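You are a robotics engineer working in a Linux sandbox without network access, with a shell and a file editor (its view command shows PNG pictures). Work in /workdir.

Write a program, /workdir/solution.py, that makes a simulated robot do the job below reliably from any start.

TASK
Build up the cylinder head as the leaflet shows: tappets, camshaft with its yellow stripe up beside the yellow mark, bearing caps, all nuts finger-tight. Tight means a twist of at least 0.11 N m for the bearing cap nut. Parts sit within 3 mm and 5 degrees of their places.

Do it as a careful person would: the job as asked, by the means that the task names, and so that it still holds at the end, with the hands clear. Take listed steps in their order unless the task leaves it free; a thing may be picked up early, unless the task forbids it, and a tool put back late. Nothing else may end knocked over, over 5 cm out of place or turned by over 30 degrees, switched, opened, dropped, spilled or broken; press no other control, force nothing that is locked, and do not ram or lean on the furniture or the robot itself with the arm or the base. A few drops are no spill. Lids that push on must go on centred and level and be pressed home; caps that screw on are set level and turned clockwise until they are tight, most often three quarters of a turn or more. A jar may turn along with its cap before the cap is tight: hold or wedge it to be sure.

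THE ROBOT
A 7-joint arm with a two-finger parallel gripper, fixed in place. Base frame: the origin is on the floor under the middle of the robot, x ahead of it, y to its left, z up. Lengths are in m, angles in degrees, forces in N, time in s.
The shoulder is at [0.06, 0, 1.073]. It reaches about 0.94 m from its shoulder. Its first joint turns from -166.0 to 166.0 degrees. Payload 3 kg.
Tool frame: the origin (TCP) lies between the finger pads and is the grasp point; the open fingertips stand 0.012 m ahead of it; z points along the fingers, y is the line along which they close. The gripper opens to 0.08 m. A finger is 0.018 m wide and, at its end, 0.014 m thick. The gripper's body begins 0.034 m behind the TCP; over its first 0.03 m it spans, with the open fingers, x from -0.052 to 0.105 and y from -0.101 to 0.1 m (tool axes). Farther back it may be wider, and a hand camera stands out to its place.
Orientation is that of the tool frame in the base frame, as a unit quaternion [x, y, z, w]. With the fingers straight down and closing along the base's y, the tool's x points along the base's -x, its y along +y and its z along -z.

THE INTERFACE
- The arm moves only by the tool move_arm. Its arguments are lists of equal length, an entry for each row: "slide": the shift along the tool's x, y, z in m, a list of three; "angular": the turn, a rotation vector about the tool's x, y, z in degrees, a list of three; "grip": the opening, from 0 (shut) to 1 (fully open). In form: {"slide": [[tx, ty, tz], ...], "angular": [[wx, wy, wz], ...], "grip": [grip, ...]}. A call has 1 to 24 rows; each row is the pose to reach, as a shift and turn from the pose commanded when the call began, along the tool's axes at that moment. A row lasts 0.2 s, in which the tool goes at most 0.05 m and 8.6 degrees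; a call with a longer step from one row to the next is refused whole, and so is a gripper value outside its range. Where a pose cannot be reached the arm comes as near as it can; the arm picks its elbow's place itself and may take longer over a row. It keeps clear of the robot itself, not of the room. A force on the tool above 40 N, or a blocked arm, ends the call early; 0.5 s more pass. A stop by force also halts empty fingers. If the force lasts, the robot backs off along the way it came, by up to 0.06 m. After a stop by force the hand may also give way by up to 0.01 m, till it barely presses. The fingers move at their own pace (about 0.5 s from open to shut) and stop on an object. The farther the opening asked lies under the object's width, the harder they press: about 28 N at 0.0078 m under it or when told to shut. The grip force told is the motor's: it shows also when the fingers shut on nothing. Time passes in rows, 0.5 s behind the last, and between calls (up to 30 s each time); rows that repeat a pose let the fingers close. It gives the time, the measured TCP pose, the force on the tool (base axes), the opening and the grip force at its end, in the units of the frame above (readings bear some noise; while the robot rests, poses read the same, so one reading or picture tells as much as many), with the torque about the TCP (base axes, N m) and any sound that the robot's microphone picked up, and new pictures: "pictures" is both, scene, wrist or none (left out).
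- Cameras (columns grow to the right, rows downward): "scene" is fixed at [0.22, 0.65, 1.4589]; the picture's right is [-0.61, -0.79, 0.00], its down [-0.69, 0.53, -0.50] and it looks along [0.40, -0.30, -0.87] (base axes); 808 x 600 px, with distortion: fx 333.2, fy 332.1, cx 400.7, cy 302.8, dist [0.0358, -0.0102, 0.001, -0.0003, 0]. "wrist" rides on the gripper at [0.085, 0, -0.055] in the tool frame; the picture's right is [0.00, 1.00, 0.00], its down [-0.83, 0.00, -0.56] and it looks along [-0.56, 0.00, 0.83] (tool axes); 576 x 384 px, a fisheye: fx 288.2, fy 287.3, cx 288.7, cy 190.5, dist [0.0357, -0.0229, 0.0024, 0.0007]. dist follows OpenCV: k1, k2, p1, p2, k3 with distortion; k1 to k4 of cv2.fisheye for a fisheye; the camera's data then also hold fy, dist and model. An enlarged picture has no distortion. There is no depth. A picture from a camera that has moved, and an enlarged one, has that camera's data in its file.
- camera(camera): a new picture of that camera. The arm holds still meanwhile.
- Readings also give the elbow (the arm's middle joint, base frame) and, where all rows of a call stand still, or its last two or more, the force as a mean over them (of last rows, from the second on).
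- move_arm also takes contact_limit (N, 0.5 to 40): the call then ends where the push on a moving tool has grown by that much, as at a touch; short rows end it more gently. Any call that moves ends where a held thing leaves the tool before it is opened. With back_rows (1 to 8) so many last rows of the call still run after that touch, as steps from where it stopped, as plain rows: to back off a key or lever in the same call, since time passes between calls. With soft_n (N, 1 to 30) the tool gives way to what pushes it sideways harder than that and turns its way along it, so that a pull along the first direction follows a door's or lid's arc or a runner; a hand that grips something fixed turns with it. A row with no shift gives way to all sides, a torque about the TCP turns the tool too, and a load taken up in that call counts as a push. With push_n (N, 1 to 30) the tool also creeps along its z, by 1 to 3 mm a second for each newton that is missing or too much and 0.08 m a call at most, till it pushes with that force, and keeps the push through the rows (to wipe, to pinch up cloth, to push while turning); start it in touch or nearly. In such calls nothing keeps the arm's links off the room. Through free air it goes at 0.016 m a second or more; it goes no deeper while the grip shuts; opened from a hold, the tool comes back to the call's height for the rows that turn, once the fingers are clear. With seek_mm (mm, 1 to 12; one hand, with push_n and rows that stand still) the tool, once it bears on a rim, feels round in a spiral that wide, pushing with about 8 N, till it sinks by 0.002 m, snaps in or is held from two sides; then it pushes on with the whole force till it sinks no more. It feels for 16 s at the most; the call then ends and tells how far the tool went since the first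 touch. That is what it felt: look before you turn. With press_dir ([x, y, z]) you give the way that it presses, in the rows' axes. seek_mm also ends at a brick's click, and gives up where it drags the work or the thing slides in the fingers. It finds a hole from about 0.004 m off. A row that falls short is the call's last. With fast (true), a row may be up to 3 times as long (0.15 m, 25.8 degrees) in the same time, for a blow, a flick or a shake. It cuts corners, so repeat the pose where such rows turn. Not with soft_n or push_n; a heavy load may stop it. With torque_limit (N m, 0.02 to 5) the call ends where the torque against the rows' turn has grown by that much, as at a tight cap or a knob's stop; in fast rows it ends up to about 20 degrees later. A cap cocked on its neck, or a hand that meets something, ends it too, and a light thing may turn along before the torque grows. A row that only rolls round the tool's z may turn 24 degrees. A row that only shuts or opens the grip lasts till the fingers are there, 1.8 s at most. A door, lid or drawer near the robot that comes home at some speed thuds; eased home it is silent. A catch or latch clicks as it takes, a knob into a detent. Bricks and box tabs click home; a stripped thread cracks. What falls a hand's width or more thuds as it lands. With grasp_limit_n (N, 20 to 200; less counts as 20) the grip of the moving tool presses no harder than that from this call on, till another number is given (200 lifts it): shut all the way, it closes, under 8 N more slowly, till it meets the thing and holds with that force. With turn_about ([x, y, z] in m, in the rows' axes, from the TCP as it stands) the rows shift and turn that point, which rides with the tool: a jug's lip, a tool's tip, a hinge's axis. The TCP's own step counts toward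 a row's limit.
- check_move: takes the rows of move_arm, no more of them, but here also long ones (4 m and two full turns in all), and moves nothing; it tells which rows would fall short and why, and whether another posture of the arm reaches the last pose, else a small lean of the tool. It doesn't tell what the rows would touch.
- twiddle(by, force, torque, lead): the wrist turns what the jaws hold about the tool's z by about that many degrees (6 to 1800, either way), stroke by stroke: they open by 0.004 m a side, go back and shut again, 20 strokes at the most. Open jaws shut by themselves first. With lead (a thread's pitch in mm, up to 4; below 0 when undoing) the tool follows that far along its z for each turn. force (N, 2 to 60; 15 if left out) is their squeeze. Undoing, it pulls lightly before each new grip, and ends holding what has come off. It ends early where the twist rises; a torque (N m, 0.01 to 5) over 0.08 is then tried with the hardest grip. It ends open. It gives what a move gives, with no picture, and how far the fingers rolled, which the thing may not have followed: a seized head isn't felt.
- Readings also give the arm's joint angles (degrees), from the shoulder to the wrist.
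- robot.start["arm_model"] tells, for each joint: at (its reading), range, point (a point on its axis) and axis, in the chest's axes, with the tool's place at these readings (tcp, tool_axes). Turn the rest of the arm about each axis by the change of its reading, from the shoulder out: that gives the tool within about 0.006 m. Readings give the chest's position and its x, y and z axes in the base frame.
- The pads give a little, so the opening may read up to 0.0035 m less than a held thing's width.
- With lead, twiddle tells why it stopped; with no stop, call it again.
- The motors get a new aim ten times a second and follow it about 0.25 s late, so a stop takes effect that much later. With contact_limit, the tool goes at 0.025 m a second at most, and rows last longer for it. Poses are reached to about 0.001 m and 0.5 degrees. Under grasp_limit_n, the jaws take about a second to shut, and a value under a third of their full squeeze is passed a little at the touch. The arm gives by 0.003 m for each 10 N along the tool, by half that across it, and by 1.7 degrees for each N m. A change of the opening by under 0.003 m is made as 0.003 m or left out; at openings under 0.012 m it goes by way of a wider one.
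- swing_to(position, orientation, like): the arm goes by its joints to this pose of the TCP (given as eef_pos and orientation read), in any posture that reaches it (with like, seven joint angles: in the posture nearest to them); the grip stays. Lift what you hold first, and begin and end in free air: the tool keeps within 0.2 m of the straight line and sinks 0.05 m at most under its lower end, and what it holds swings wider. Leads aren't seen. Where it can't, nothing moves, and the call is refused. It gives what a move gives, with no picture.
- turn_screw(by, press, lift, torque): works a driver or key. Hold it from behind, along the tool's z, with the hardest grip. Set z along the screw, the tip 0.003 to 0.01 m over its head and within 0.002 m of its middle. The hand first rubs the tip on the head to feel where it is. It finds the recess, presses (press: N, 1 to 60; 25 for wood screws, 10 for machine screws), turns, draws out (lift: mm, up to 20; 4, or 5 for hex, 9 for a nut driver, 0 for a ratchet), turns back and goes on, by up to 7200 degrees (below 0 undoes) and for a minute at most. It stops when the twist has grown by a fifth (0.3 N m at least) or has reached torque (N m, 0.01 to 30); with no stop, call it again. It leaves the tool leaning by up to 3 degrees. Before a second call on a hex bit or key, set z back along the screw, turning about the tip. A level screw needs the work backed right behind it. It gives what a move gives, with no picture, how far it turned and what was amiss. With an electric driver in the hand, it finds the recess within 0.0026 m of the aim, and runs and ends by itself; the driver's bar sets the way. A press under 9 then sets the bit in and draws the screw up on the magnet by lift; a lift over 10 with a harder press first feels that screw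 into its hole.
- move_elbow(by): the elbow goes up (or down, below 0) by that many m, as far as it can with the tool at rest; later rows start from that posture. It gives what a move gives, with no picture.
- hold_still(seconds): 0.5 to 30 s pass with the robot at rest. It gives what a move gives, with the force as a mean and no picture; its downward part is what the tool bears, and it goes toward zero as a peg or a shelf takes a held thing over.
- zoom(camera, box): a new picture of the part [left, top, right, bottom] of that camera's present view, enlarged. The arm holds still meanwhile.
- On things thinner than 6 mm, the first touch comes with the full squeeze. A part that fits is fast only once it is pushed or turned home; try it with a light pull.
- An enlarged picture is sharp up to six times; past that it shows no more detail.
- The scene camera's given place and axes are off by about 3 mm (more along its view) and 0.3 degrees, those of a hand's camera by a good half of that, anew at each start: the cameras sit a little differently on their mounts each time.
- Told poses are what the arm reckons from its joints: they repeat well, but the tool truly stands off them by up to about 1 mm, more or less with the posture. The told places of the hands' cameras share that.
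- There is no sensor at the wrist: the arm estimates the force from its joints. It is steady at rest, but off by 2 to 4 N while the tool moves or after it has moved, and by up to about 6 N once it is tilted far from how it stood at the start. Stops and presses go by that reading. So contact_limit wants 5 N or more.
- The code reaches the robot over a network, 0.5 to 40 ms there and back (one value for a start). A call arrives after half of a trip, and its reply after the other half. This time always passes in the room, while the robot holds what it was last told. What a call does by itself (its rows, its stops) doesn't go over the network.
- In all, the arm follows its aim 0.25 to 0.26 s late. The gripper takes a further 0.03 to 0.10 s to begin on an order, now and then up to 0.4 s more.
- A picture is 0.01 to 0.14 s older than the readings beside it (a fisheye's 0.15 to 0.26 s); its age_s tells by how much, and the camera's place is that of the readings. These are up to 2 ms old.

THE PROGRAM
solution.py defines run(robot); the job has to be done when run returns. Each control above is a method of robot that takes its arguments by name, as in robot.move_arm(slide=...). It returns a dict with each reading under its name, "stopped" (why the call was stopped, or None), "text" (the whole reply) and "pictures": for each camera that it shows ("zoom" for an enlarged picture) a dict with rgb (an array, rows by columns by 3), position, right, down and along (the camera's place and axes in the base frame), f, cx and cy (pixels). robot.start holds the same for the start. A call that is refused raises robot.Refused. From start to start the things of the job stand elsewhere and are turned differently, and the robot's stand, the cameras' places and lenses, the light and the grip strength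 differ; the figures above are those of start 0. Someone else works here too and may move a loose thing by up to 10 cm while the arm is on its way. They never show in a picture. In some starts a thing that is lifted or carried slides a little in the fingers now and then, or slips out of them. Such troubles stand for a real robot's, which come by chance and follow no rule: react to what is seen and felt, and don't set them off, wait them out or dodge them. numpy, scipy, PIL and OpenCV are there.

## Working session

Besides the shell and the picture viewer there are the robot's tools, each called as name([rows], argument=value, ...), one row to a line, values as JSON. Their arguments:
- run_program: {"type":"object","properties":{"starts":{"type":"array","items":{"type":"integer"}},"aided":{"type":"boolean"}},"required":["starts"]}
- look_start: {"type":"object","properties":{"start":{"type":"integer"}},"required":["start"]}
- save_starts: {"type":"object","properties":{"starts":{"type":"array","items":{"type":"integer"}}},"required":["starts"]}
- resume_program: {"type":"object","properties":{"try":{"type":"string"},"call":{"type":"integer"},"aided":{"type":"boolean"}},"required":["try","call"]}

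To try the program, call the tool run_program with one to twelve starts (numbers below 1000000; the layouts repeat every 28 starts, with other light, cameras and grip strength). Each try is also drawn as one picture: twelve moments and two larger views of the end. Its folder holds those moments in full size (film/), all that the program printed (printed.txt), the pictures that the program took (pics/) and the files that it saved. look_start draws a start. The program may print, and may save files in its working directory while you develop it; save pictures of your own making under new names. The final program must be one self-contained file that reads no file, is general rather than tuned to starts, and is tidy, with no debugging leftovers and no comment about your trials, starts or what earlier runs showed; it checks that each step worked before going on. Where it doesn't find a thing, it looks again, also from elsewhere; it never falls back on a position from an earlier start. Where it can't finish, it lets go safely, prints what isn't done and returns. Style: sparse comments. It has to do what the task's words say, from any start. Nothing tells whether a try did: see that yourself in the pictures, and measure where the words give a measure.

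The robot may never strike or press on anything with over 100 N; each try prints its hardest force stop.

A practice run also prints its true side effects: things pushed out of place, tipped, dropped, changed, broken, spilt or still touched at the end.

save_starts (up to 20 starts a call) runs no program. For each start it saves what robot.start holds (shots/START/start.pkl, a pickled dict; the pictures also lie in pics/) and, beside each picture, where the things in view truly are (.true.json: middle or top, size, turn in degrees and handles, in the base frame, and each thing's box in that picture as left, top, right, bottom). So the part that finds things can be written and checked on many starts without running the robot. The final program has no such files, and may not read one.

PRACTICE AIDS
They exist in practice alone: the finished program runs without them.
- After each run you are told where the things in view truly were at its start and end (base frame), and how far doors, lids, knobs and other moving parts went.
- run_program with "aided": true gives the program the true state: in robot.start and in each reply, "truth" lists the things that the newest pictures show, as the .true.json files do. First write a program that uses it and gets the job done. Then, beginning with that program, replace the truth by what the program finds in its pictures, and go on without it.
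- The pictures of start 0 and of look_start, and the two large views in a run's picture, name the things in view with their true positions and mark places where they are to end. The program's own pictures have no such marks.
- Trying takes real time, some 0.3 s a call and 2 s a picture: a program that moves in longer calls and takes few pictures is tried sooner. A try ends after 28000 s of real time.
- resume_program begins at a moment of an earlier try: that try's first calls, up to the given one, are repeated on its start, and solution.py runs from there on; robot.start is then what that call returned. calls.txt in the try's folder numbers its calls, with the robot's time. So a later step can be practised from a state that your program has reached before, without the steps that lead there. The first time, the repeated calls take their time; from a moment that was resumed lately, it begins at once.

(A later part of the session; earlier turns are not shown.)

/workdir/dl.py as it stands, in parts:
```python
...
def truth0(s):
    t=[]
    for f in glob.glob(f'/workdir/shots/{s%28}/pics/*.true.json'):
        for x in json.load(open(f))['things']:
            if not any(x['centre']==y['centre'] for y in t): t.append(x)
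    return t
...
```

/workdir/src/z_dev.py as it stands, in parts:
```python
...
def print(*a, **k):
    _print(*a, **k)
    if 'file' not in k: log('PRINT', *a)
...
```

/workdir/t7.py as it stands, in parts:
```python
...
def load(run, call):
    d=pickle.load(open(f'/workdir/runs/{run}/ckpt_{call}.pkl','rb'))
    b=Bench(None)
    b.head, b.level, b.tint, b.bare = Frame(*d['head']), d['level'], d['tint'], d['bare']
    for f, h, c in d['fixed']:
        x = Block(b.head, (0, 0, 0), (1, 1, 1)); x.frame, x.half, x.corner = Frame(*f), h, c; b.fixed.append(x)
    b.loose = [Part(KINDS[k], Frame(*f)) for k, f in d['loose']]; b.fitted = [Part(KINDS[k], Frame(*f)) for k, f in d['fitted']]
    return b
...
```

```bash
cd /workdir && cat src/f_job.py; cat src/z_dev.py; cat mk.py; cat dl.py; cat lg.sh; cat t7.py t8.py
```

```text
class Job:
    def __init__(self, robot):
        self.arm = Arm(robot)
        self.bench = Bench(self.arm)
        self.hold = None

    def seat(self, x, y, z):
        """A place on the head, facing the way that suits the wrist."""
        head = self.bench.head
        places = [Frame(head.at(x, y, z), head.R).turned(a) for a in (0, 180)]
        return min(places, key=lambda f: abs(wrap(f.yaw - azimuth(f.p) - 70)))

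    def choose(self, kind):
        """The handiest way to take a loose part of this kind."""
        def cost(grasp):
            tool, (_, tilt, shift, rise) = grasp.tool, grasp.way
            return (100 * (not grasp.final) + abs(tilt) + grasp.skew + abs(shift) / 2 + 3 * rise + abs(twist(tool) - 90) / 20
                    + 20 * apart(tool.p, SHOULDER) + 1500 * max(0, stretch(tool) - 0.7)
                    + sum(15 + 40 * (abs(wrap(yaw - tool.yaw, 180)) < 25) for yaw in grasp.part.tried))

        options = [(cost(g), g) for p in self.bench.loose if p.kind is kind for g in grasps(p) if reachable(g.tool)]
        best = (np.inf, None)
        for price, grasp in sorted(options, key=lambda o: o[0]):
            if price < best[0]:
                room = self.bench.room(grasp.tool, grasp.opening, grasp.part)
                price += 3 * max(0, 14 - room / MM)
                if room > 0.002 and price < best[0]:
                    best = (price, grasp)
        return best[1]

    def take(self, kind):
        """Picks up a part of this kind so that it can be fitted."""
        arm, bench = self.arm, self.bench
        for _ in range(6):
            grasp = self.choose(kind)
            if grasp is None:
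                self.look_for(kind)
                continue
            part, arm.opening = grasp.part, grasp.opening
            bench.travel(grasp.tool.raised(HOVER))
            frame, share = match_part(kind, part.frame, arm.look(part.frame.p, kind.size + 0.012), 0.009)
            if share < 0.5:
                bench.loose.remove(part)
                bench.inspect(part.frame.p)
                continue
            turn = wrap(frame.yaw - part.frame.yaw, kind.turn)
            part.frame = frame
            self.close_on(Grasp(part, grasp.way[0] + turn, *grasp.way[1:]))
            if grasp.final:
                return
            self.set_down()
        raise Mishap(f'no {kind.name} could be taken')

    def close_on(self, grasp):
        arm, part, tool = self.arm, grasp.part, grasp.tool
        part.tried.append(tool.yaw)
        arm.go(tool.raised(part.kind.half[2] + 0.012))
        if arm.touch(tool, step=0.004) > 0.005:
            raise Mishap(f'the fingers met something above a {part.kind.name}')
        if not arm.grip(0) or not -2.5 * MM < arm.width - grasp.width < (3.5 if part.kind is NUT else 1.5) * MM:
            arm.grip(grasp.opening)
            raise Mishap(f'the fingers missed a {part.kind.name}')
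        self.lift(part, grasp.closed.turned(30 * (part.kind is NUT and arm.width > 13.5 * MM)))

    def lift(self, part, frame):
        """Takes over a part that the fingers have closed on."""
        self.hold = self.arm.pose.inv @ frame
        self.hold.p[1] = 0
        # Of the part's equal poses, the one that faces the way of the tool.
        self.hold.R = min((self.hold.R @ rot('z', a) for a in range(0, 360, part.kind.turn)), key=lambda R: R[0, 0])
        self.bench.loose.remove(part)
        self.arm.held = part
        self.arm.go(self.arm.aim.raised(0.03), 0.015)

    def check_hold(self):
        """Sees how the part sits in the fingers by now."""
        arm, kind = self.arm, self.arm.held.kind
        expected = arm.pose @ self.hold
        view = arm.look(expected.p, kind.size + 0.008)
        fits = [fit(kind.shape, expected.raised(-dz * MM), [view], (1, 1, 3, 0, 2, 0), (2, 1.2, 0.7, 0.5), arm.pose.R)
                for dz in (0, 3, 6)]
        frame, share = max(fits, key=lambda f: f[1])
        if np.linalg.norm(frame.R - expected.R) < 0.06:
            frame, share = fit(kind.shape, Frame(frame.p, expected.R), [view], (1, 1, 1, 0, 0, 0), (0.7, 0.5), arm.pose.R)
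        if share > 0.4:
            self.hold = arm.pose.inv @ frame
            self.hold.p[1] = 0

    def tool_for(self, place):
        return place @ self.hold.inv

    def set_down(self):
        """Stands the held part on a free spot of the bench."""
        arm, bench, part = self.arm, self.bench, self.arm.held
        now = arm.pose @ self.hold
        opening = min(0.08, arm.width + 0.012)
        for spot in bench.free_spots(now.p)[:40]:
            place = Frame(spot + UP * part.kind.half[2], rot('z', now.yaw + azimuth(spot) - azimuth(now.p)))
            if bench.room(self.tool_for(place).raised(TRAY), opening) > 0.01:
                break
        else:
            raise Unfinished(f'no free spot to put down a {part.kind.name}')
        bench.travel(self.tool_for(place).raised(0.025))
        self.check_hold()
        arm.go(self.tool_for(place).raised(0.008))
        arm.touch(self.tool_for(place).raised(-0.003), 5)
        arm.release(opening)
        bench.loose.append(Part(part.kind, place))
        arm.go(arm.aim.raised(HOVER))

    def look_for(self, kind):
        bench = self.bench
        bench.loose = [p for p in bench.loose if p.kind is not kind]
        self.arm.opening = 0.08
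        bench.views = bench.sweep([azimuth(bench.head.p) + a for a in range(-68, 69, 27)])
        bench.search(kind)

    def lower(self, seat, entry, inside, end):
        """Brings the held part down over its seat; the heights are counted from the seat."""
        arm = self.arm
        self.bench.travel(self.tool_for(seat).raised(entry + 0.014))
        self.check_hold()
        arm.go(self.tool_for(seat).raised(entry + 0.004))
        kind = arm.held.kind
        if end + arm.touch(self.tool_for(seat).raised(end), 6 if kind is NUT else 10, 0.004 if kind is CAP else 0.002) > inside:
            if arm.seek() and kind is NUT:
                inside = entry + 0.002
        now = (arm.pose @ self.hold).p
        if now[2] - seat.p[2] > inside or apart(now, seat.p) > 0.0045:
            raise Mishap(f'a {kind.name} did not enter its place')

    def sight(self, kind, seat, heights):
        """Where a part is that was left at its seat, or None."""
        arm, bench = self.arm, self.bench
        view = arm.look(seat.p + UP * np.mean(heights) * MM, kind.size + 0.012)
        screens = [(HEAD, bench.head)] + [(CAMSHAFT, p.frame) for p in bench.fitted if p.kind is SHAFT]
        yaws = range(0, 60, 10) if kind is NUT else [0]
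        guesses = [seat.raised(h * MM).turned(a) for h in heights for a in yaws]
        sigma = (0.5, 0.5, 2, 1, 1, 10 if kind is NUT else 0.5)
        fits = [fit(kind.shape, f, [view], sigma, (1.5, 0.8, 0.5), screens=screens)
                for _, f in scan(kind.shape, guesses, view, 0.0007, 0.0007, screens)[:3]]
        frame, share = max(fits, key=lambda f: f[1])
        return frame if share > 0.4 else None

    def confirm(self, kind, seat, entry):
        """Notes the part as fitted if it sits home, else as loose again."""
        frame = self.sight(kind, seat, np.arange(-2, entry / MM + 3, 1.0))
        if frame and frame.p[2] - seat.p[2] < (0.005 if kind.turn == 10 else 0.0025):
            self.bench.fitted.append(Part(kind, frame))
            return
        if frame:
            self.bench.loose.append(Part(kind, frame))
        raise Mishap(f'a {kind.name} did not go home')

    def fit_tappet(self, kind, x):
        arm, seat = self.arm, self.seat(x, 0, -4.5)
        self.take(kind)
        self.lower(seat, 0.0175, 0.013, 0.009)
        arm.release(kind.least + 0.012)
        arm.go(arm.aim.raised(HOVER - 0.005))
        self.confirm(kind, seat, 0.0175)

    def fit_cap(self, x):
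        arm, seat = self.arm, self.seat(x, 0, 34.5)
        self.take(CAP)
        self.lower(seat, 0.03, 0.004, -0.0015)
        arm.release(0.08)
        arm.go(arm.aim.raised(HOVER))
        self.confirm(CAP, seat, 0.03)

    def shaft_move(self, part, seat):
        """Tool poses to take the camshaft and to lay it in, rolled as near to stripe up as they allow."""
        def poses(frame, yaw):
            found = []
            for lean in np.arange(-34, 34.1, 1):
                R = rot('z', frame.yaw) @ rot('x', lean) @ down(yaw)
                tool = Frame(frame.at(-31, 0, 0) - 0.005 * R[:, 2], R)
                room = self.bench.room(tool, 0.042, part)
                if room > 0.001:
                    found.append((abs(lean) / 10 + abs(twist(tool) - 50) / 50 + max(0, 10 - room / MM), lean, tool))
            return found

        roll = np.degrees(np.arctan2(part.frame.R[2, 1], part.frame.R[2, 2]))
        moves = [(a[0] + b[0] + 2 * abs(roll + b[1] - a[1]), a[2], b[2])
                 for yaw in (0, 180) for ends in [poses(seat, yaw)] for a in poses(part.frame, yaw) for b in ends]
        if not moves:
            raise Unfinished('the camshaft lies where the hand cannot take it')
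        return min(moves, key=lambda m: m[0])[1:]

    def fit_shaft(self):
        arm, bench = self.arm, self.bench
        seat = Frame(bench.head.at(0, 0, 24), bench.head.R)
        for _ in range(4):
            part = next((p for p in bench.loose if p.kind is SHAFT), None)
            frame = part and bench.measure_shaft(part.frame)
            if not frame:
                arm.opening = 0.08
                bench.views = bench.sweep([azimuth(bench.head.p) + a for a in range(-54, 55, 27)])
                bench.find_shaft()
                continue
            part.frame = frame
            home = all(np.linalg.norm(frame.at(x, 0, 0) - seat.at(x, 0, 0)) < 0.0028 for x in (-100, 100))
            if home and frame.tilt < 2:
                bench.loose.remove(part)
                bench.fitted.append(part)
                return
            start, end = self.shaft_move(part, seat)
            arm.opening = 0.042
            bench.travel(start.raised(HOVER))
            view = arm.look(frame.at(-31, 0, 0), 0.07)
            seen, share = fit(CAMSHAFT, frame, [view], (2, 2, 0.5, 0, 0, 1), axes=rot('z', frame.yaw), screens=[(HEAD, bench.head)])
            if share < 0.45:
                continue
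            start = seen @ frame.inv @ start
            arm.go(start.raised(0.025))
            if arm.touch(start, step=0.004) > 0.004:
                raise Mishap('the fingers met something above the camshaft')
            arm.grip(0)
            if not 0.027 < arm.width < 0.039:
                arm.grip(0.05)
                raise Mishap('the fingers missed the camshaft')
            self.lift(part, seen)
            place = Frame(seat.p, (end @ self.hold).R)
            place.R = seat.R @ rot('x', np.degrees(np.arctan2(place.R[2, 1], place.R[2, 2])))
            if not home:
                bench.travel(self.tool_for(place).raised(0.045))
            self.check_shaft_hold()
            arm.go(self.tool_for(place).raised(0.018))
            arm.go(self.tool_for(place).raised(0.016))
            arm.touch(self.tool_for(place).raised(-0.004), 8)
            arm.release(0.042)
            part.frame = place
            bench.loose.append(part)
            arm.go(arm.aim.raised(HOVER), 0.02)
        raise Mishap('the camshaft does not lie home with its stripe up')

    def check_shaft_hold(self):
        arm = self.arm
        expected, view = arm.pose @ self.hold, arm.look()
        fits = [fit(CAMSHAFT, Frame(expected.p + arm.pose.R[:, 2] * dz * MM, expected.R), [view], (1.5, 0.5, 3, 0, 3, 0.5),
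                    axes=arm.pose.R) for dz in (0, 3)]
        frame, share = max(fits, key=lambda f: f[1])
        if share > 0.4:
            self.hold = arm.pose.inv @ frame

    def fit_nut(self, x, y):
        arm, seat = self.arm, self.seat(x, y, 49.5)
        self.take(NUT)
        self.lower(seat, 0.0105, 0.0083, 0.004)
        arm.release(0.023)
        arm.go(arm.aim.raised(0.035))
        frame = self.sight(NUT, seat, np.arange(0, 13, 1.0))
        if not frame:
            raise Mishap('a nut is not on its stud')
        self.screw(seat, frame)
        arm.go(arm.aim.raised(0.035))
        self.confirm(NUT, seat, 0.0105)

    def screw(self, seat, nut):
        """Runs a nut down stroke by stroke, till the shut fingers ride up on its corners."""
        arm, yaw, height = self.arm, nut.yaw, nut.p[2] - seat.p[2]
        facing = azimuth(seat.p)

        def tool(yaw, height):
            return Frame(seat.p + UP * (max(height, 0) + 0.0108), down(yaw))

        for stroke in range(16):
            yaw = facing + 160 + wrap(yaw - facing - 160, 60)
            if stroke == 0:
                arm.go(tool(yaw, height + 0.012))
                arm.touch(tool(yaw, height))
            else:
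                arm.spin(tool(yaw, height))
            arm.grip(0)
            flats = arm.width
            for turn in [220] if height > 0.0022 else [30] * 7:
                yaw, height = yaw - turn, height - PITCH * turn / 360
                arm.spin(tool(yaw, height))
                if arm.width > flats + 0.0005:
                    arm.grip(0.023)
                    return
                flats = min(flats, arm.width)
            arm.grip(0.023)
        raise Mishap('a nut does not get tight')

    def insist(self, name, step, *args):
        for _ in range(3):
            try:
                return step(*args)
            except Mishap as mishap:
                print(f'{name}: {mishap}')
                self.recover(mishap)
        raise Unfinished(f'{name} failed repeatedly')

    def recover(self, mishap):
        arm = self.arm
        try:
            where = arm.pose.p
            arm.follow(arm.leg(arm.aim, arm.aim.raised(HOVER)))
            if arm.held:
                self.set_down()
            else:
                arm.opening = 0.08
                self.bench.inspect(where)
        except Mishap as again:
            print(again)

    def run(self):
        self.bench.find_head()
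        self.bench.survey()
        for kind in (LARGE, SMALL):
            for x in BORES[kind.name]:
                self.insist(kind.name, self.fit_tappet, kind, x)
        self.insist('camshaft', self.fit_shaft)
        for x in SADDLES:
            self.insist('bearing cap', self.fit_cap, x)
        for x in SADDLES:
            for y in (-24, 24):
                self.insist('nut', self.fit_nut, x, y)
        self.arm.go(self.arm.aim.raised(0.08))


def run(robot):
    Job(robot).run()


import time, traceback, pickle
TRUTH = {}
NAMES = {'large tappet': 'large silver tappet', 'small tappet': 'small black tappet', 'bearing cap': 'bearing cap', 'nut': 'bearing cap nut', 'camshaft': 'camshaft'}
LOG = open('log.txt', 'w')
STATE = {'calls': 0, 't': 0.0, 'truth': [], 'job': None}
def log(*a):
    print(f"[{STATE['calls']} {STATE['t']:.0f}s]", *a, file=LOG, flush=True)
def r1(x, n=1):
    return np.round(np.asarray(x, float), n).tolist()
class Spy:
    def __init__(self, robot):
        self.r, self.start, self.Refused = robot, robot.start, robot.Refused
        if RESUME: STATE['calls'] = RESUME[1]
    def __getattr__(self, name):
        def call(**k):
            r = getattr(self.r, name)(**k)
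            STATE['calls'] += 1; STATE['t'] = r.get('time_s', STATE['t'])
            if r.get('truth'): STATE['truth'] = r['truth']
            if r.get('truth') and name != 'move_arm':
                for x in r['truth']:
                    key = (x['name'], tuple(x['centre']))
                    if x.get('tilt', 0) > 8 and x['name'] in NAMES.values() and key not in TRUTH:
                        TRUTH[key] = 1; log('TILTED', x['name'], x['centre'], x['yaw'], x['tilt'])
            if name == 'move_arm':
                extra = [x for x in r['text'].split('\n') if x.split(':')[0] not in ('time_s', 'eef_pos', 'orientation', 'wrist_force', 'moment', 'width', 'gripper_force', 'joint angles', 'elbow', 'chest position', 'chest axes', 'mean force', "joints allow a turn about the tool's z of")]
                opts = {a: b for a, b in k.items() if a not in ('slide', 'angular', 'grip', 'press_dir')}
                log('  mv', len(k['grip']), opts or '', r['eef_pos'], 'F', r['wrist_force'], 'Mz', r['moment'][2], 'w', r['width'], r['gripper_force'], 'j7', r['joint angles'][6], 'elb', round(r['elbow'][2], 2), ('STOP ' + r['stopped'][:90]) if r['stopped'] else '', str([x for x in extra if not x.startswith('stopped in')] or '')[:400])
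            else:
                log('  ', name)
            return r
        return call
def versus(kind, frame):
    t = [x for x in STATE['truth'] if x['name'] == NAMES[kind.name]]
    if not t: return ''
    p = frame.at(-16, 0, 0) if kind is SHAFT else frame.p
    x = min(t, key=lambda x: np.linalg.norm(x['centre'] - p))
    return f"err {r1((p - x['centre']) / MM)} yaw {wrap(frame.yaw - x['yaw'] - (30 if kind is NUT else 0), kind.turn):.1f} true tilt {x['tilt']}"
_fit = fit
def fit(shape, start, views, sigma, *a, **k):
    f, s = _fit(shape, start, views, sigma, *a, **k)
    if len(a) > 1: k['axes'] = a[1]
    kind = next((x for x in (LARGE, SMALL, CAP, NUT, SHAFT) if x.shape is shape), None)
    d = start.inv @ f
    if np.ndim(s) or s > 0.45 or sigma[2]: log('fit', kind.name if kind else 'head', r1(f.p / MM), f'yaw {f.yaw:.2f} tilt {f.tilt:.1f}', 'moved', r1((f.p - start.p) @ k.get('axes', np.eye(3)) / MM), r1(Rotation.from_matrix(f.R @ start.R.T).as_rotvec(degrees=True) @ k.get('axes', np.eye(3))), 'share', r1(s, 2) if np.ndim(s) == 0 else (r1(s[:3] / MM, 2), r1(np.degrees(s[3:]), 2)), versus(kind, f) if kind else '')
    STATE.setdefault('fits', []).append((STATE['calls'], kind.name if kind else 'head', f.p, f.R, start.p, start.R, s))
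    return f, s
_print = print
def print(*a, **k):
    _print(*a, **k)
    if 'file' not in k: log('PRINT', *a)
_run = run
_init = Job.__init__
def _new(self, robot):
    STATE['job'] = self
    _init(self, robot)
Job.__init__ = _new
RESUME = None
_look = Arm.look
def _lk(self, *a):
    v = _look(self, *a)
    STATE.setdefault('looks', {})[STATE['calls']] = (v.told.p, (self.pose.p, self.pose.R), self.width)
    STATE.setdefault('truths', {})[STATE['calls']] = STATE['truth']
    return v
Arm.look = _lk
KINDS = {k.name: k for k in (LARGE, SMALL, CAP, NUT, SHAFT)}
def fr(f): return (f.p, f.R)
def snapshot(j):
    b, a = j.bench, j.arm
    return dict(step=STATE.get('step', 0), camera=fr(a.camera), mount=a.mount, white=a.white, aim=fr(a.aim), opening=a.opening, head=fr(b.head), level=b.level, tint=b.tint, bare=b.bare,
                fixed=[(fr(x.frame), x.half, x.corner) for x in b.fixed], loose=[(p.kind.name, fr(p.frame)) for p in b.loose], fitted=[(p.kind.name, fr(p.frame)) for p in b.fitted])
def restore(j, d):
    b, a = j.bench, j.arm
    a.mount, a.white, a.aim, a.opening = d['mount'], d['white'], Frame(*d['aim']), d['opening']
    a.camera = Frame(*d['camera'])
    b.head, b.level, b.tint, b.bare = Frame(*d['head']), d['level'], d['tint'], d['bare']
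    for f, h, c in d['fixed']:
        x = Block(b.head, (0, 0, 0), (1, 1, 1)); x.frame, x.half, x.corner = Frame(*f), h, c; b.fixed.append(x)
    b.loose = [Part(KINDS[k], Frame(*f)) for k, f in d['loose']]; b.fitted = [Part(KINDS[k], Frame(*f)) for k, f in d['fitted']]
    STATE['skip'] = d['step']
_insist = Job.insist
def _ins(self, name, *a):
    step = STATE.get('step', 0)
    if step >= STATE.get('skip', 0):
        n = STATE['calls']
        log('STEP', step, name, a[1:] and [getattr(x, 'name', x) for x in a[1:]], 'call', n)
        pickle.dump(snapshot(self), open(f'ckpt_{n}.pkl', 'wb'))
        _insist(self, name, *a)
    STATE['step'] = step + 1
Job.insist = _ins
def run(robot):
    if RESUME:
        Bench.find_head = lambda self: None
        Bench.survey = lambda self: restore(STATE['job'], pickle.load(open(f'/workdir/runs/{RESUME[0]}/ckpt_{RESUME[1]}.pkl', 'rb')))
    t0 = time.time()
    try:
        _run(Spy(robot))
    except Exception:
        print(traceback.format_exc()[-900:])
    j = STATE['job']; b = j.bench
    pickle.dump({'fits': STATE.get('fits'), 'looks': STATE.get('looks'), 'truths': STATE.get('truths'), 'mount': j.arm.mount, 'white': j.arm.white, 'head': b.head and (b.head.p, b.head.R), 'tint': getattr(b, 'tint', None),
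                 'loose': [(p.kind.name, p.frame.p, p.frame.R) for p in b.loose], 'leaflet': (b.fixed[-1].frame.p, b.fixed[-1].frame.R) if b.fixed else None}, open('state.pkl', 'wb'))
    _print('real', round(time.time() - t0), 'cpu', round(time.process_time()), 'loose', len(b.loose), 'fitted', len(b.fitted))
import sys
from dl import build
a=sys.argv[1:]
extra=''
if 'final' not in a:
    extra=open('/workdir/src/z_dev.py').read()
    if a and a[0][0].isdigit():
        extra+=f"RESUME = ({a[0]!r}, {a[1]})\n"; a=a[2:]
    extra+=''.join(open(f).read() for f in a)
open('/workdir/solution.py','w').write(build(extra))
import py_compile; py_compile.compile('/workdir/solution.py',doraise=True)
import json,glob,os,sys,cv2,numpy as np
def build(extra=''):
    src=''.join(open(f).read()+'\n\n' for f in sorted(glob.glob('/workdir/src/[a-y]_*.py')))
    return src.rstrip('\n')+'\n'+extra
def pic(f):
    f=f.rsplit('.',1)[0] if f.endswith(('.png','.json')) else f
    p=json.load(open(f+'.json')); p['rgb']=cv2.imread(f+'.png')[:,:,::-1].copy(); return p
def pics(run,pat='*'):
    fs=glob.glob(f'/workdir/runs/{run}/pics/{pat}.png')
    return sorted(fs,key=lambda f:int(os.path.basename(f).split('_')[0]))
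def truth0(s):
    t=[]
    for f in glob.glob(f'/workdir/shots/{s%28}/pics/*.true.json'):
        for x in json.load(open(f))['things']:
            if not any(x['centre']==y['centre'] for y in t): t.append(x)
    return t
def save(ims,cols,out='/workdir/v/a.png'):
    ims=[np.clip(i,0,255).astype(np.uint8) for i in ims]
    ims=[i if i.ndim==3 else cv2.cvtColor(i,cv2.COLOR_GRAY2RGB) for i in ims]
    H=max(i.shape[0] for i in ims);W=max(i.shape[1] for i in ims)
    ims=[cv2.copyMakeBorder(i,0,H-i.shape[0],0,W-i.shape[1],0) for i in ims]
    while len(ims)%cols: ims.append(np.zeros_like(ims[0]))
    cv2.imwrite(out,np.vstack([np.hstack(ims[i:i+cols]) for i in range(0,len(ims),cols)])[:,:,::-1])
def hand_of(g,v,width):
    cam=g['Frame']([0.085,0,-0.055],np.array([[0,1,0],[-0.827,0,-0.5622],[-0.5622,0,0.827]]).T)
    return [(g['finger_shape'](width), v.told@cam.inv)]
def draw(view,shape,frame,screens=(),col=(0,255,0),im=None):
    im=view.rgb.copy() if im is None else im
    P,T=shape.edges(frame,view.eye.p,list(screens)+view.screens)
    for u,v in view.project(frame.world(P)):
        if abs(u)<3000 and abs(v)<3000: cv2.circle(im,(int(u*8),int(v*8)),8,col,-1,shift=3)
    return im
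def callpics(run):
    """call number -> picture file"""
    cs=[l.split() for l in open(f'/workdir/runs/{run}/calls.txt')]
    out={}
    for name in ('zoom','wrist'):
        ns=[int(c[0]) for c in cs if c[-1]==('zoom' if name=='zoom' else 'camera')]
        fs=[f for f in pics(run,'*_'+name) if not os.path.basename(f).startswith('000_')]
        out.update(zip(ns[len(ns)-len(fs):],fs))
    return out
def show(run,calls,cols=3,size=None):
    m=callpics(run); ims=[]
    for c in calls:
        im=pic(m[c])['rgb']
        if size: im=cv2.resize(im,(size,round(size*im.shape[0]/im.shape[1])),interpolation=cv2.INTER_AREA)
        cv2.putText(im,str(c),(5,22),0,0.8,(0,255,0),2); ims.append(im)
    save(ims,cols)
class Past:
    """views of a finished run, as the program had them"""
    def __init__(self,g,key):
        import pickle,re
        self.g=g; self.run=glob.glob(f'/workdir/runs/{key}*')[0].split('/')[-1]
        self.st=st=pickle.load(open(f'/workdir/runs/{self.run}/state.pkl','rb'))
        self.mount,self.white=st['mount'],st['white']; self.m=callpics(self.run)
        self.head=st['head'] and g['Frame'](*st['head'])
    def view(self,c):
        g=self.g; P=pic(self.m[c]); pos,R,w=self.st['looks'][c] if 'looks' in self.st else (None,None,None)
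        return g['View'](dict(P,position=pos),self,[(g['finger_shape'](w),g['Frame'](*R))]) if pos is not None else g['View'](P,self)
#!/bin/bash
# summary of a batch
for d in /workdir/runs/$1_*; do echo "== $(basename $d) $(grep -h 'fit head.*share (' $d/log.txt | awk '{print $7}' | tr -d ']' | tr '\n' ' ') seeks $(grep -c seek_mm $d/log.txt)"; grep -h "PRINT\|TILTED\|passed its limit\|out of reach\|blocked" $d/log.txt | grep -v Traceback | cut -c1-${2:-170} | head -${3:-8}; done
from dl import *; import pickle
exec(build())
KINDS = {k.name: k for k in (LARGE, SMALL, CAP, NUT, SHAFT)}
def load(run, call):
    d=pickle.load(open(f'/workdir/runs/{run}/ckpt_{call}.pkl','rb'))
    b=Bench(None)
    b.head, b.level, b.tint, b.bare = Frame(*d['head']), d['level'], d['tint'], d['bare']
    for f, h, c in d['fixed']:
        x = Block(b.head, (0, 0, 0), (1, 1, 1)); x.frame, x.half, x.corner = Frame(*f), h, c; b.fixed.append(x)
    b.loose = [Part(KINDS[k], Frame(*f)) for k, f in d['loose']]; b.fitted = [Part(KINDS[k], Frame(*f)) for k, f in d['fitted']]
    return b
if __name__=='__main__':
    b=load('024_start0',222)
    part=[p for p in b.loose if p.kind is CAP][0]
    print(part.frame.p, part.frame.yaw, b.fixed[-1].frame.p, b.fixed[-1].frame.yaw)
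    for g in grasps(CAP):
        t=g.tool(part.frame); pts=hand_points(g.opening)
        if stretch(t)<0.75: print(g.angle,g.tilt,round(stretch(t),3),round(twist(t)),round(t.world(pts)[:,2].min()-b.level,4),round(t.world(BODY)[:,2].min()-b.level,4),round(clearance(t,pts,b.blocks(part)),4))
from t7 import *
b=load('028_start20',118)
P=Past(globals(),'028_start20'); f=[x for x in P.st['fits'] if x[1]=='camshaft'][-1]
part=[p for p in b.loose if p.kind is SHAFT][0]; part.frame=frame=Frame(f[2],f[3])
print(b.head.local(frame.p), frame.yaw-b.head.yaw)
for x in (-31,29):
  for yaw in (0,180):
    for lean in (-34,-25,-15,0,15,25,34):
        R = rot('z', frame.yaw) @ rot('x', lean) @ down(yaw)
        t = Frame(frame.at(x, 0, 0) - 0.005 * R[:, 2], R); pts=hand_points(0.042)
        print(x,yaw,lean,round(stretch(t),3),round(twist(t)),round(apart(t.p,SHOULDER),3),round(t.world(pts)[:,2].min()-b.level,4),round(t.world(BODY)[:,2].min()-b.level,4),round(clearance(t,pts,b.blocks(part)),4))
```

```bash
cd /workdir && ls runs/028_start20/*.pkl && sed -i "s/,118)/,119)/" t8.py && python3 t8.py; tail -20 runs/028_start20/log.txt | cut -c1-250
```

```text
runs/028_start20/ckpt_104.pkl
runs/028_start20/ckpt_119.pkl
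runs/028_start20/ckpt_38.pkl
runs/028_start20/ckpt_52.pkl
runs/028_start20/ckpt_65.pkl
runs/028_start20/ckpt_78.pkl
runs/028_start20/ckpt_91.pkl
runs/028_start20/state.pkl
[ 0.02823881 -0.15568508 -0.05527422] 1.8448468454974858
-31 0 -34 0.444 -102 0.396 0.0031 0.0043 -0.0426
-31 0 -25 0.408 -102 0.395 0.0074 0.0212 -0.0387
-31 0 -15 0.37 -102 0.395 0.0129 0.0403 -0.0342
-31 0 0 0.319 -102 0.393 0.022 0.068 -0.0161
-31 0 15 0.283 -102 0.392 0.0129 0.0403 0.0029
-31 0 25 0.27 -102 0.391 0.0074 0.0212 0.0219
-31 0 34 0.269 -102 0.391 0.0031 0.0043 0.0389
-31 180 -34 0.444 78 0.396 0.0031 0.0043 -0.0426
-31 180 -25 0.408 78 0.395 0.0074 0.0212 -0.0387
-31 180 -15 0.37 78 0.395 0.0129 0.0403 -0.0342
-31 180 0 0.319 78 0.393 0.022 0.068 -0.0161
-31 180 15 0.283 78 0.392 0.0129 0.0403 0.0029
-31 180 25 0.27 78 0.391 0.0074 0.0212 0.0219
-31 180 34 0.269 78 0.391 0.0031 0.0043 0.0389
29 0 -34 0.438 -93 0.388 0.0035 0.0047 -0.0431
29 0 -25 0.402 -93 0.387 0.0079 0.0217 -0.0392
29 0 -15 0.363 -93 0.386 0.0134 0.0407 -0.0338
29 0 0 0.311 -93 0.385 0.0225 0.0685 -0.016
29 0 15 0.274 -93 0.384 0.0134 0.0407 0.003
29 0 25 0.263 -93 0.383 0.0079 0.0217 0.0211
29 0 34 0.263 -93 0.382 0.0035 0.0047 0.0379
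29 180 -34 0.438 87 0.388 0.0035 0.0047 -0.0431
29 180 -25 0.402 87 0.387 0.0079 0.0217 -0.0392
29 180 -15 0.363 87 0.386 0.0134 0.0407 -0.0338
29 180 0 0.311 87 0.385 0.0225 0.0685 -0.016
29 180 15 0.274 87 0.384 0.0134 0.0407 0.003
29 180 25 0.263 87 0.383 0.0079 0.0217 0.0211
29 180 34 0.263 87 0.382 0.0035 0.0047 0.0379
    _run(Spy(robot))
    ~~~~^^^^^^^^^^^^
  File "solution.py", line 1270, in run
    Job(robot).run()
    ~~~~~~~~~~~~~~^^
  File "solution.py", line 1260, in run
    self.insist('camshaft', self.fit_shaft)
    ~~~~~~~~~~~^^^^^^^^^^^^^^^^^^^^^^^^^^^^
  File "solution.py", line 1359, in _ins
    _insist(self, name, *a)
    ~~~~~~~^^^^^^^^^^^^^^^^
  File "solution.py", line 1235, in insist
    return step(*args)
  File "solution.py", line 1153, in fit_shaft
    start, end = self.shaft_move(part, seat)
                 ~~~~~~~~~~~~~~~^^^^^^^^^^^^
  File "solution.py", line 1133, in shaft_move
    raise Unfinished('the camshaft lies where the hand cannot take it')
<run_path>.Unfinished: the camshaft lies where the hand cannot take it
```

```bash
cd /workdir && cat x1.py | head -40; python3 - <<'E'
import pickle,numpy as np
s=pickle.load(open('shots/0/start.pkl','rb'))
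print(s['arm_model'])
from dl import *
for i in range(28):
    t=truth0(i)
    h=[x for x in t if 'head' in x['name']][0]; c=[x for x in t if x['name']=='camshaft']
    if not c: print(i,'none'); continue
    c=c[0]
    d=np.array(c['centre'])-h['centre']; a=np.radians(h['yaw']); 
    print(i, round(np.hypot(h['centre'][0]-0.06,h['centre'][1]),3), round(np.hypot(c['centre'][0]-0.06,c['centre'][1]),3), np.round([d[0]*np.cos(a)+d[1]*np.sin(a), -d[0]*np.sin(a)+d[1]*np.cos(a)],3), c['yaw']-h['yaw'], c.get('tilt'))
E
```

```text
def run(robot):
    arm = Arm(Spy(robot))
    p = np.array([0.238, 0.786, 0.758])
    arm.opening = 0.08
    for yaw, tilt in ((101, -20), (101+180, 20), (191, 10), (11, -10)):
        arm.follow(arm.route(arm.viewpoint(p, 0.2, yaw, tilt), 0.95))
        arm.follow([arm.aim]*2)
        arm.look(p, 0.02)
{'at': [12.52, -36.4, 0.77, 149.96, 0.42, 66.27, 12.99], 'range': [[-164.0, 164.0], [-99.0, 99.0], [-164.0, 164.0], [6.0, 174.0], [-164.0, 164.0], [-33.0, 179.0], [-209.0, 119.0]], 'point': [[0.06, 0.0, 0.0], [0.06, 0.0, 0.0], [-0.1231, -0.0407, 0.2543], [-0.0585, -0.0252, 0.3033], [0.3165, 0.0617, 0.2254], [0.3165, 0.0617, 0.2254], [0.4026, 0.0814, 0.1187]], 'axis': [[0.0, 0.0, 1.0], [-0.2168, 0.9762, 0.0], [-0.5793, -0.1287, 0.8049], [-0.2274, 0.9738, -0.008], [0.8934, 0.2053, -0.3997], [-0.2245, 0.9745, -0.0012], [0.0032, -0.0006, -1.0]], 'slides': [False, False, False, False, False, False, False], 'tcp': [0.403, 0.0814, 0.0187], 'tool_axes': [[-1.0, 0.0003, -0.0031], [0.0003, 1.0, -0.0006], [0.0032, -0.0006, -1.0]]}Traceback (most recent call last):
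  File "<stdin>", line 7, in <module>
IndexError: list index out of range
```

```bash
cd /workdir && python3 - <<'E'
import pickle,numpy as np
from dl import *
for x in truth0(0): print(x['name'], x['centre'], x.get('yaw'), x.get('size'))
import glob
for d in sorted(glob.glob('runs/02[3-8]_*/state.pkl')):
    st=pickle.load(open(d,'rb'))
    f=[x for x in st['fits'] or [] if x[1]=='camshaft']
    if f and st['head']:
        hp,hR=st['head']; print(d, round(np.hypot(hp[0]-0.06,hp[1]),3), round(np.hypot(f[0][2][0]-0.06,f[0][2][1]),3), np.round((f[0][2]-hp)@hR,3))
E
```

```text
large silver tappet [0.213, 0.701, 0.757] -28.0 [0.033, 0.033, 0.026]
small black tappet [0.277, 0.666, 0.757] -28.0 [0.028, 0.028, 0.026]
large silver tappet [0.309, 0.726, 0.757] -28.0 [0.033, 0.033, 0.026]
small black tappet [0.246, 0.76, 0.757] -28.0 [0.028, 0.028, 0.026]
large silver tappet [0.278, 0.82, 0.757] -28.0 [0.033, 0.033, 0.026]
small black tappet [0.341, 0.786, 0.757] -28.0 [0.028, 0.028, 0.026]
camshaft [0.39, 0.424, 0.769] -55.0 [0.325, 0.044, 0.044]
bearing cap [0.747, 0.356, 0.754] -31.0 [0.018, 0.068, 0.02]
bearing cap [0.792, 0.327, 0.754] -36.0 [0.018, 0.068, 0.02]
bearing cap [0.838, 0.298, 0.754] -32.0 [0.018, 0.068, 0.02]
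bearing cap nut [0.704, 0.289, 0.749] -33.0 [0.016, 0.016, 0.011]
bearing cap nut [0.677, 0.247, 0.749] -24.0 [0.016, 0.016, 0.011]
bearing cap nut [0.749, 0.26, 0.749] -16.0 [0.016, 0.016, 0.011]
bearing cap nut [0.722, 0.218, 0.749] -7.0 [0.016, 0.016, 0.011]
bearing cap nut [0.795, 0.231, 0.749] 1.0 [0.016, 0.016, 0.011]
bearing cap nut [0.767, 0.189, 0.749] 10.0 [0.016, 0.016, 0.011]
runs/023_start0/state.pkl 0.692 0.534 [-0.01  -0.159 -0.055]
runs/023_start1/state.pkl 0.641 0.49 [ 0.026 -0.15  -0.055]
runs/023_start2/state.pkl 0.672 0.491 [-0.033 -0.182 -0.055]
runs/024_start0/state.pkl 0.692 0.533 [-0.009 -0.16  -0.055]
runs/024_start2/state.pkl 0.672 0.493 [-0.033 -0.179 -0.055]
runs/024_start3/state.pkl 0.573 0.349 [ 0.084 -0.208 -0.055]
runs/024_start4/state.pkl 0.591 0.395 [ 0.003 -0.196 -0.055]
runs/024_start5/state.pkl 0.58 0.407 [ 0.014 -0.174 -0.054]
runs/024_start8/state.pkl 0.559 0.348 [ 0.057 -0.203 -0.056]
runs/026_start10/state.pkl 0.691 0.541 [ 0.02  -0.149 -0.055]
runs/028_start10/state.pkl 0.691 0.543 [ 0.019 -0.147 -0.055]
runs/028_start12/state.pkl 0.641 0.457 [ 0.043 -0.183 -0.054]
runs/028_start13/state.pkl 0.543 0.4 [-0.004 -0.153 -0.055]
runs/028_start14/state.pkl 0.646 0.483 [-0.024 -0.171 -0.055]
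runs/028_start15/state.pkl 0.641 0.476 [-0.03  -0.169 -0.055]
runs/028_start17/state.pkl 0.655 0.466 [-0.027 -0.205 -0.055]
runs/028_start18/state.pkl 0.606 0.429 [ 0.032 -0.175 -0.056]
runs/028_start19/state.pkl 0.646 0.474 [-0.04  -0.184 -0.056]
runs/028_start20/state.pkl 0.546 0.388 [ 0.028 -0.156 -0.055]
```

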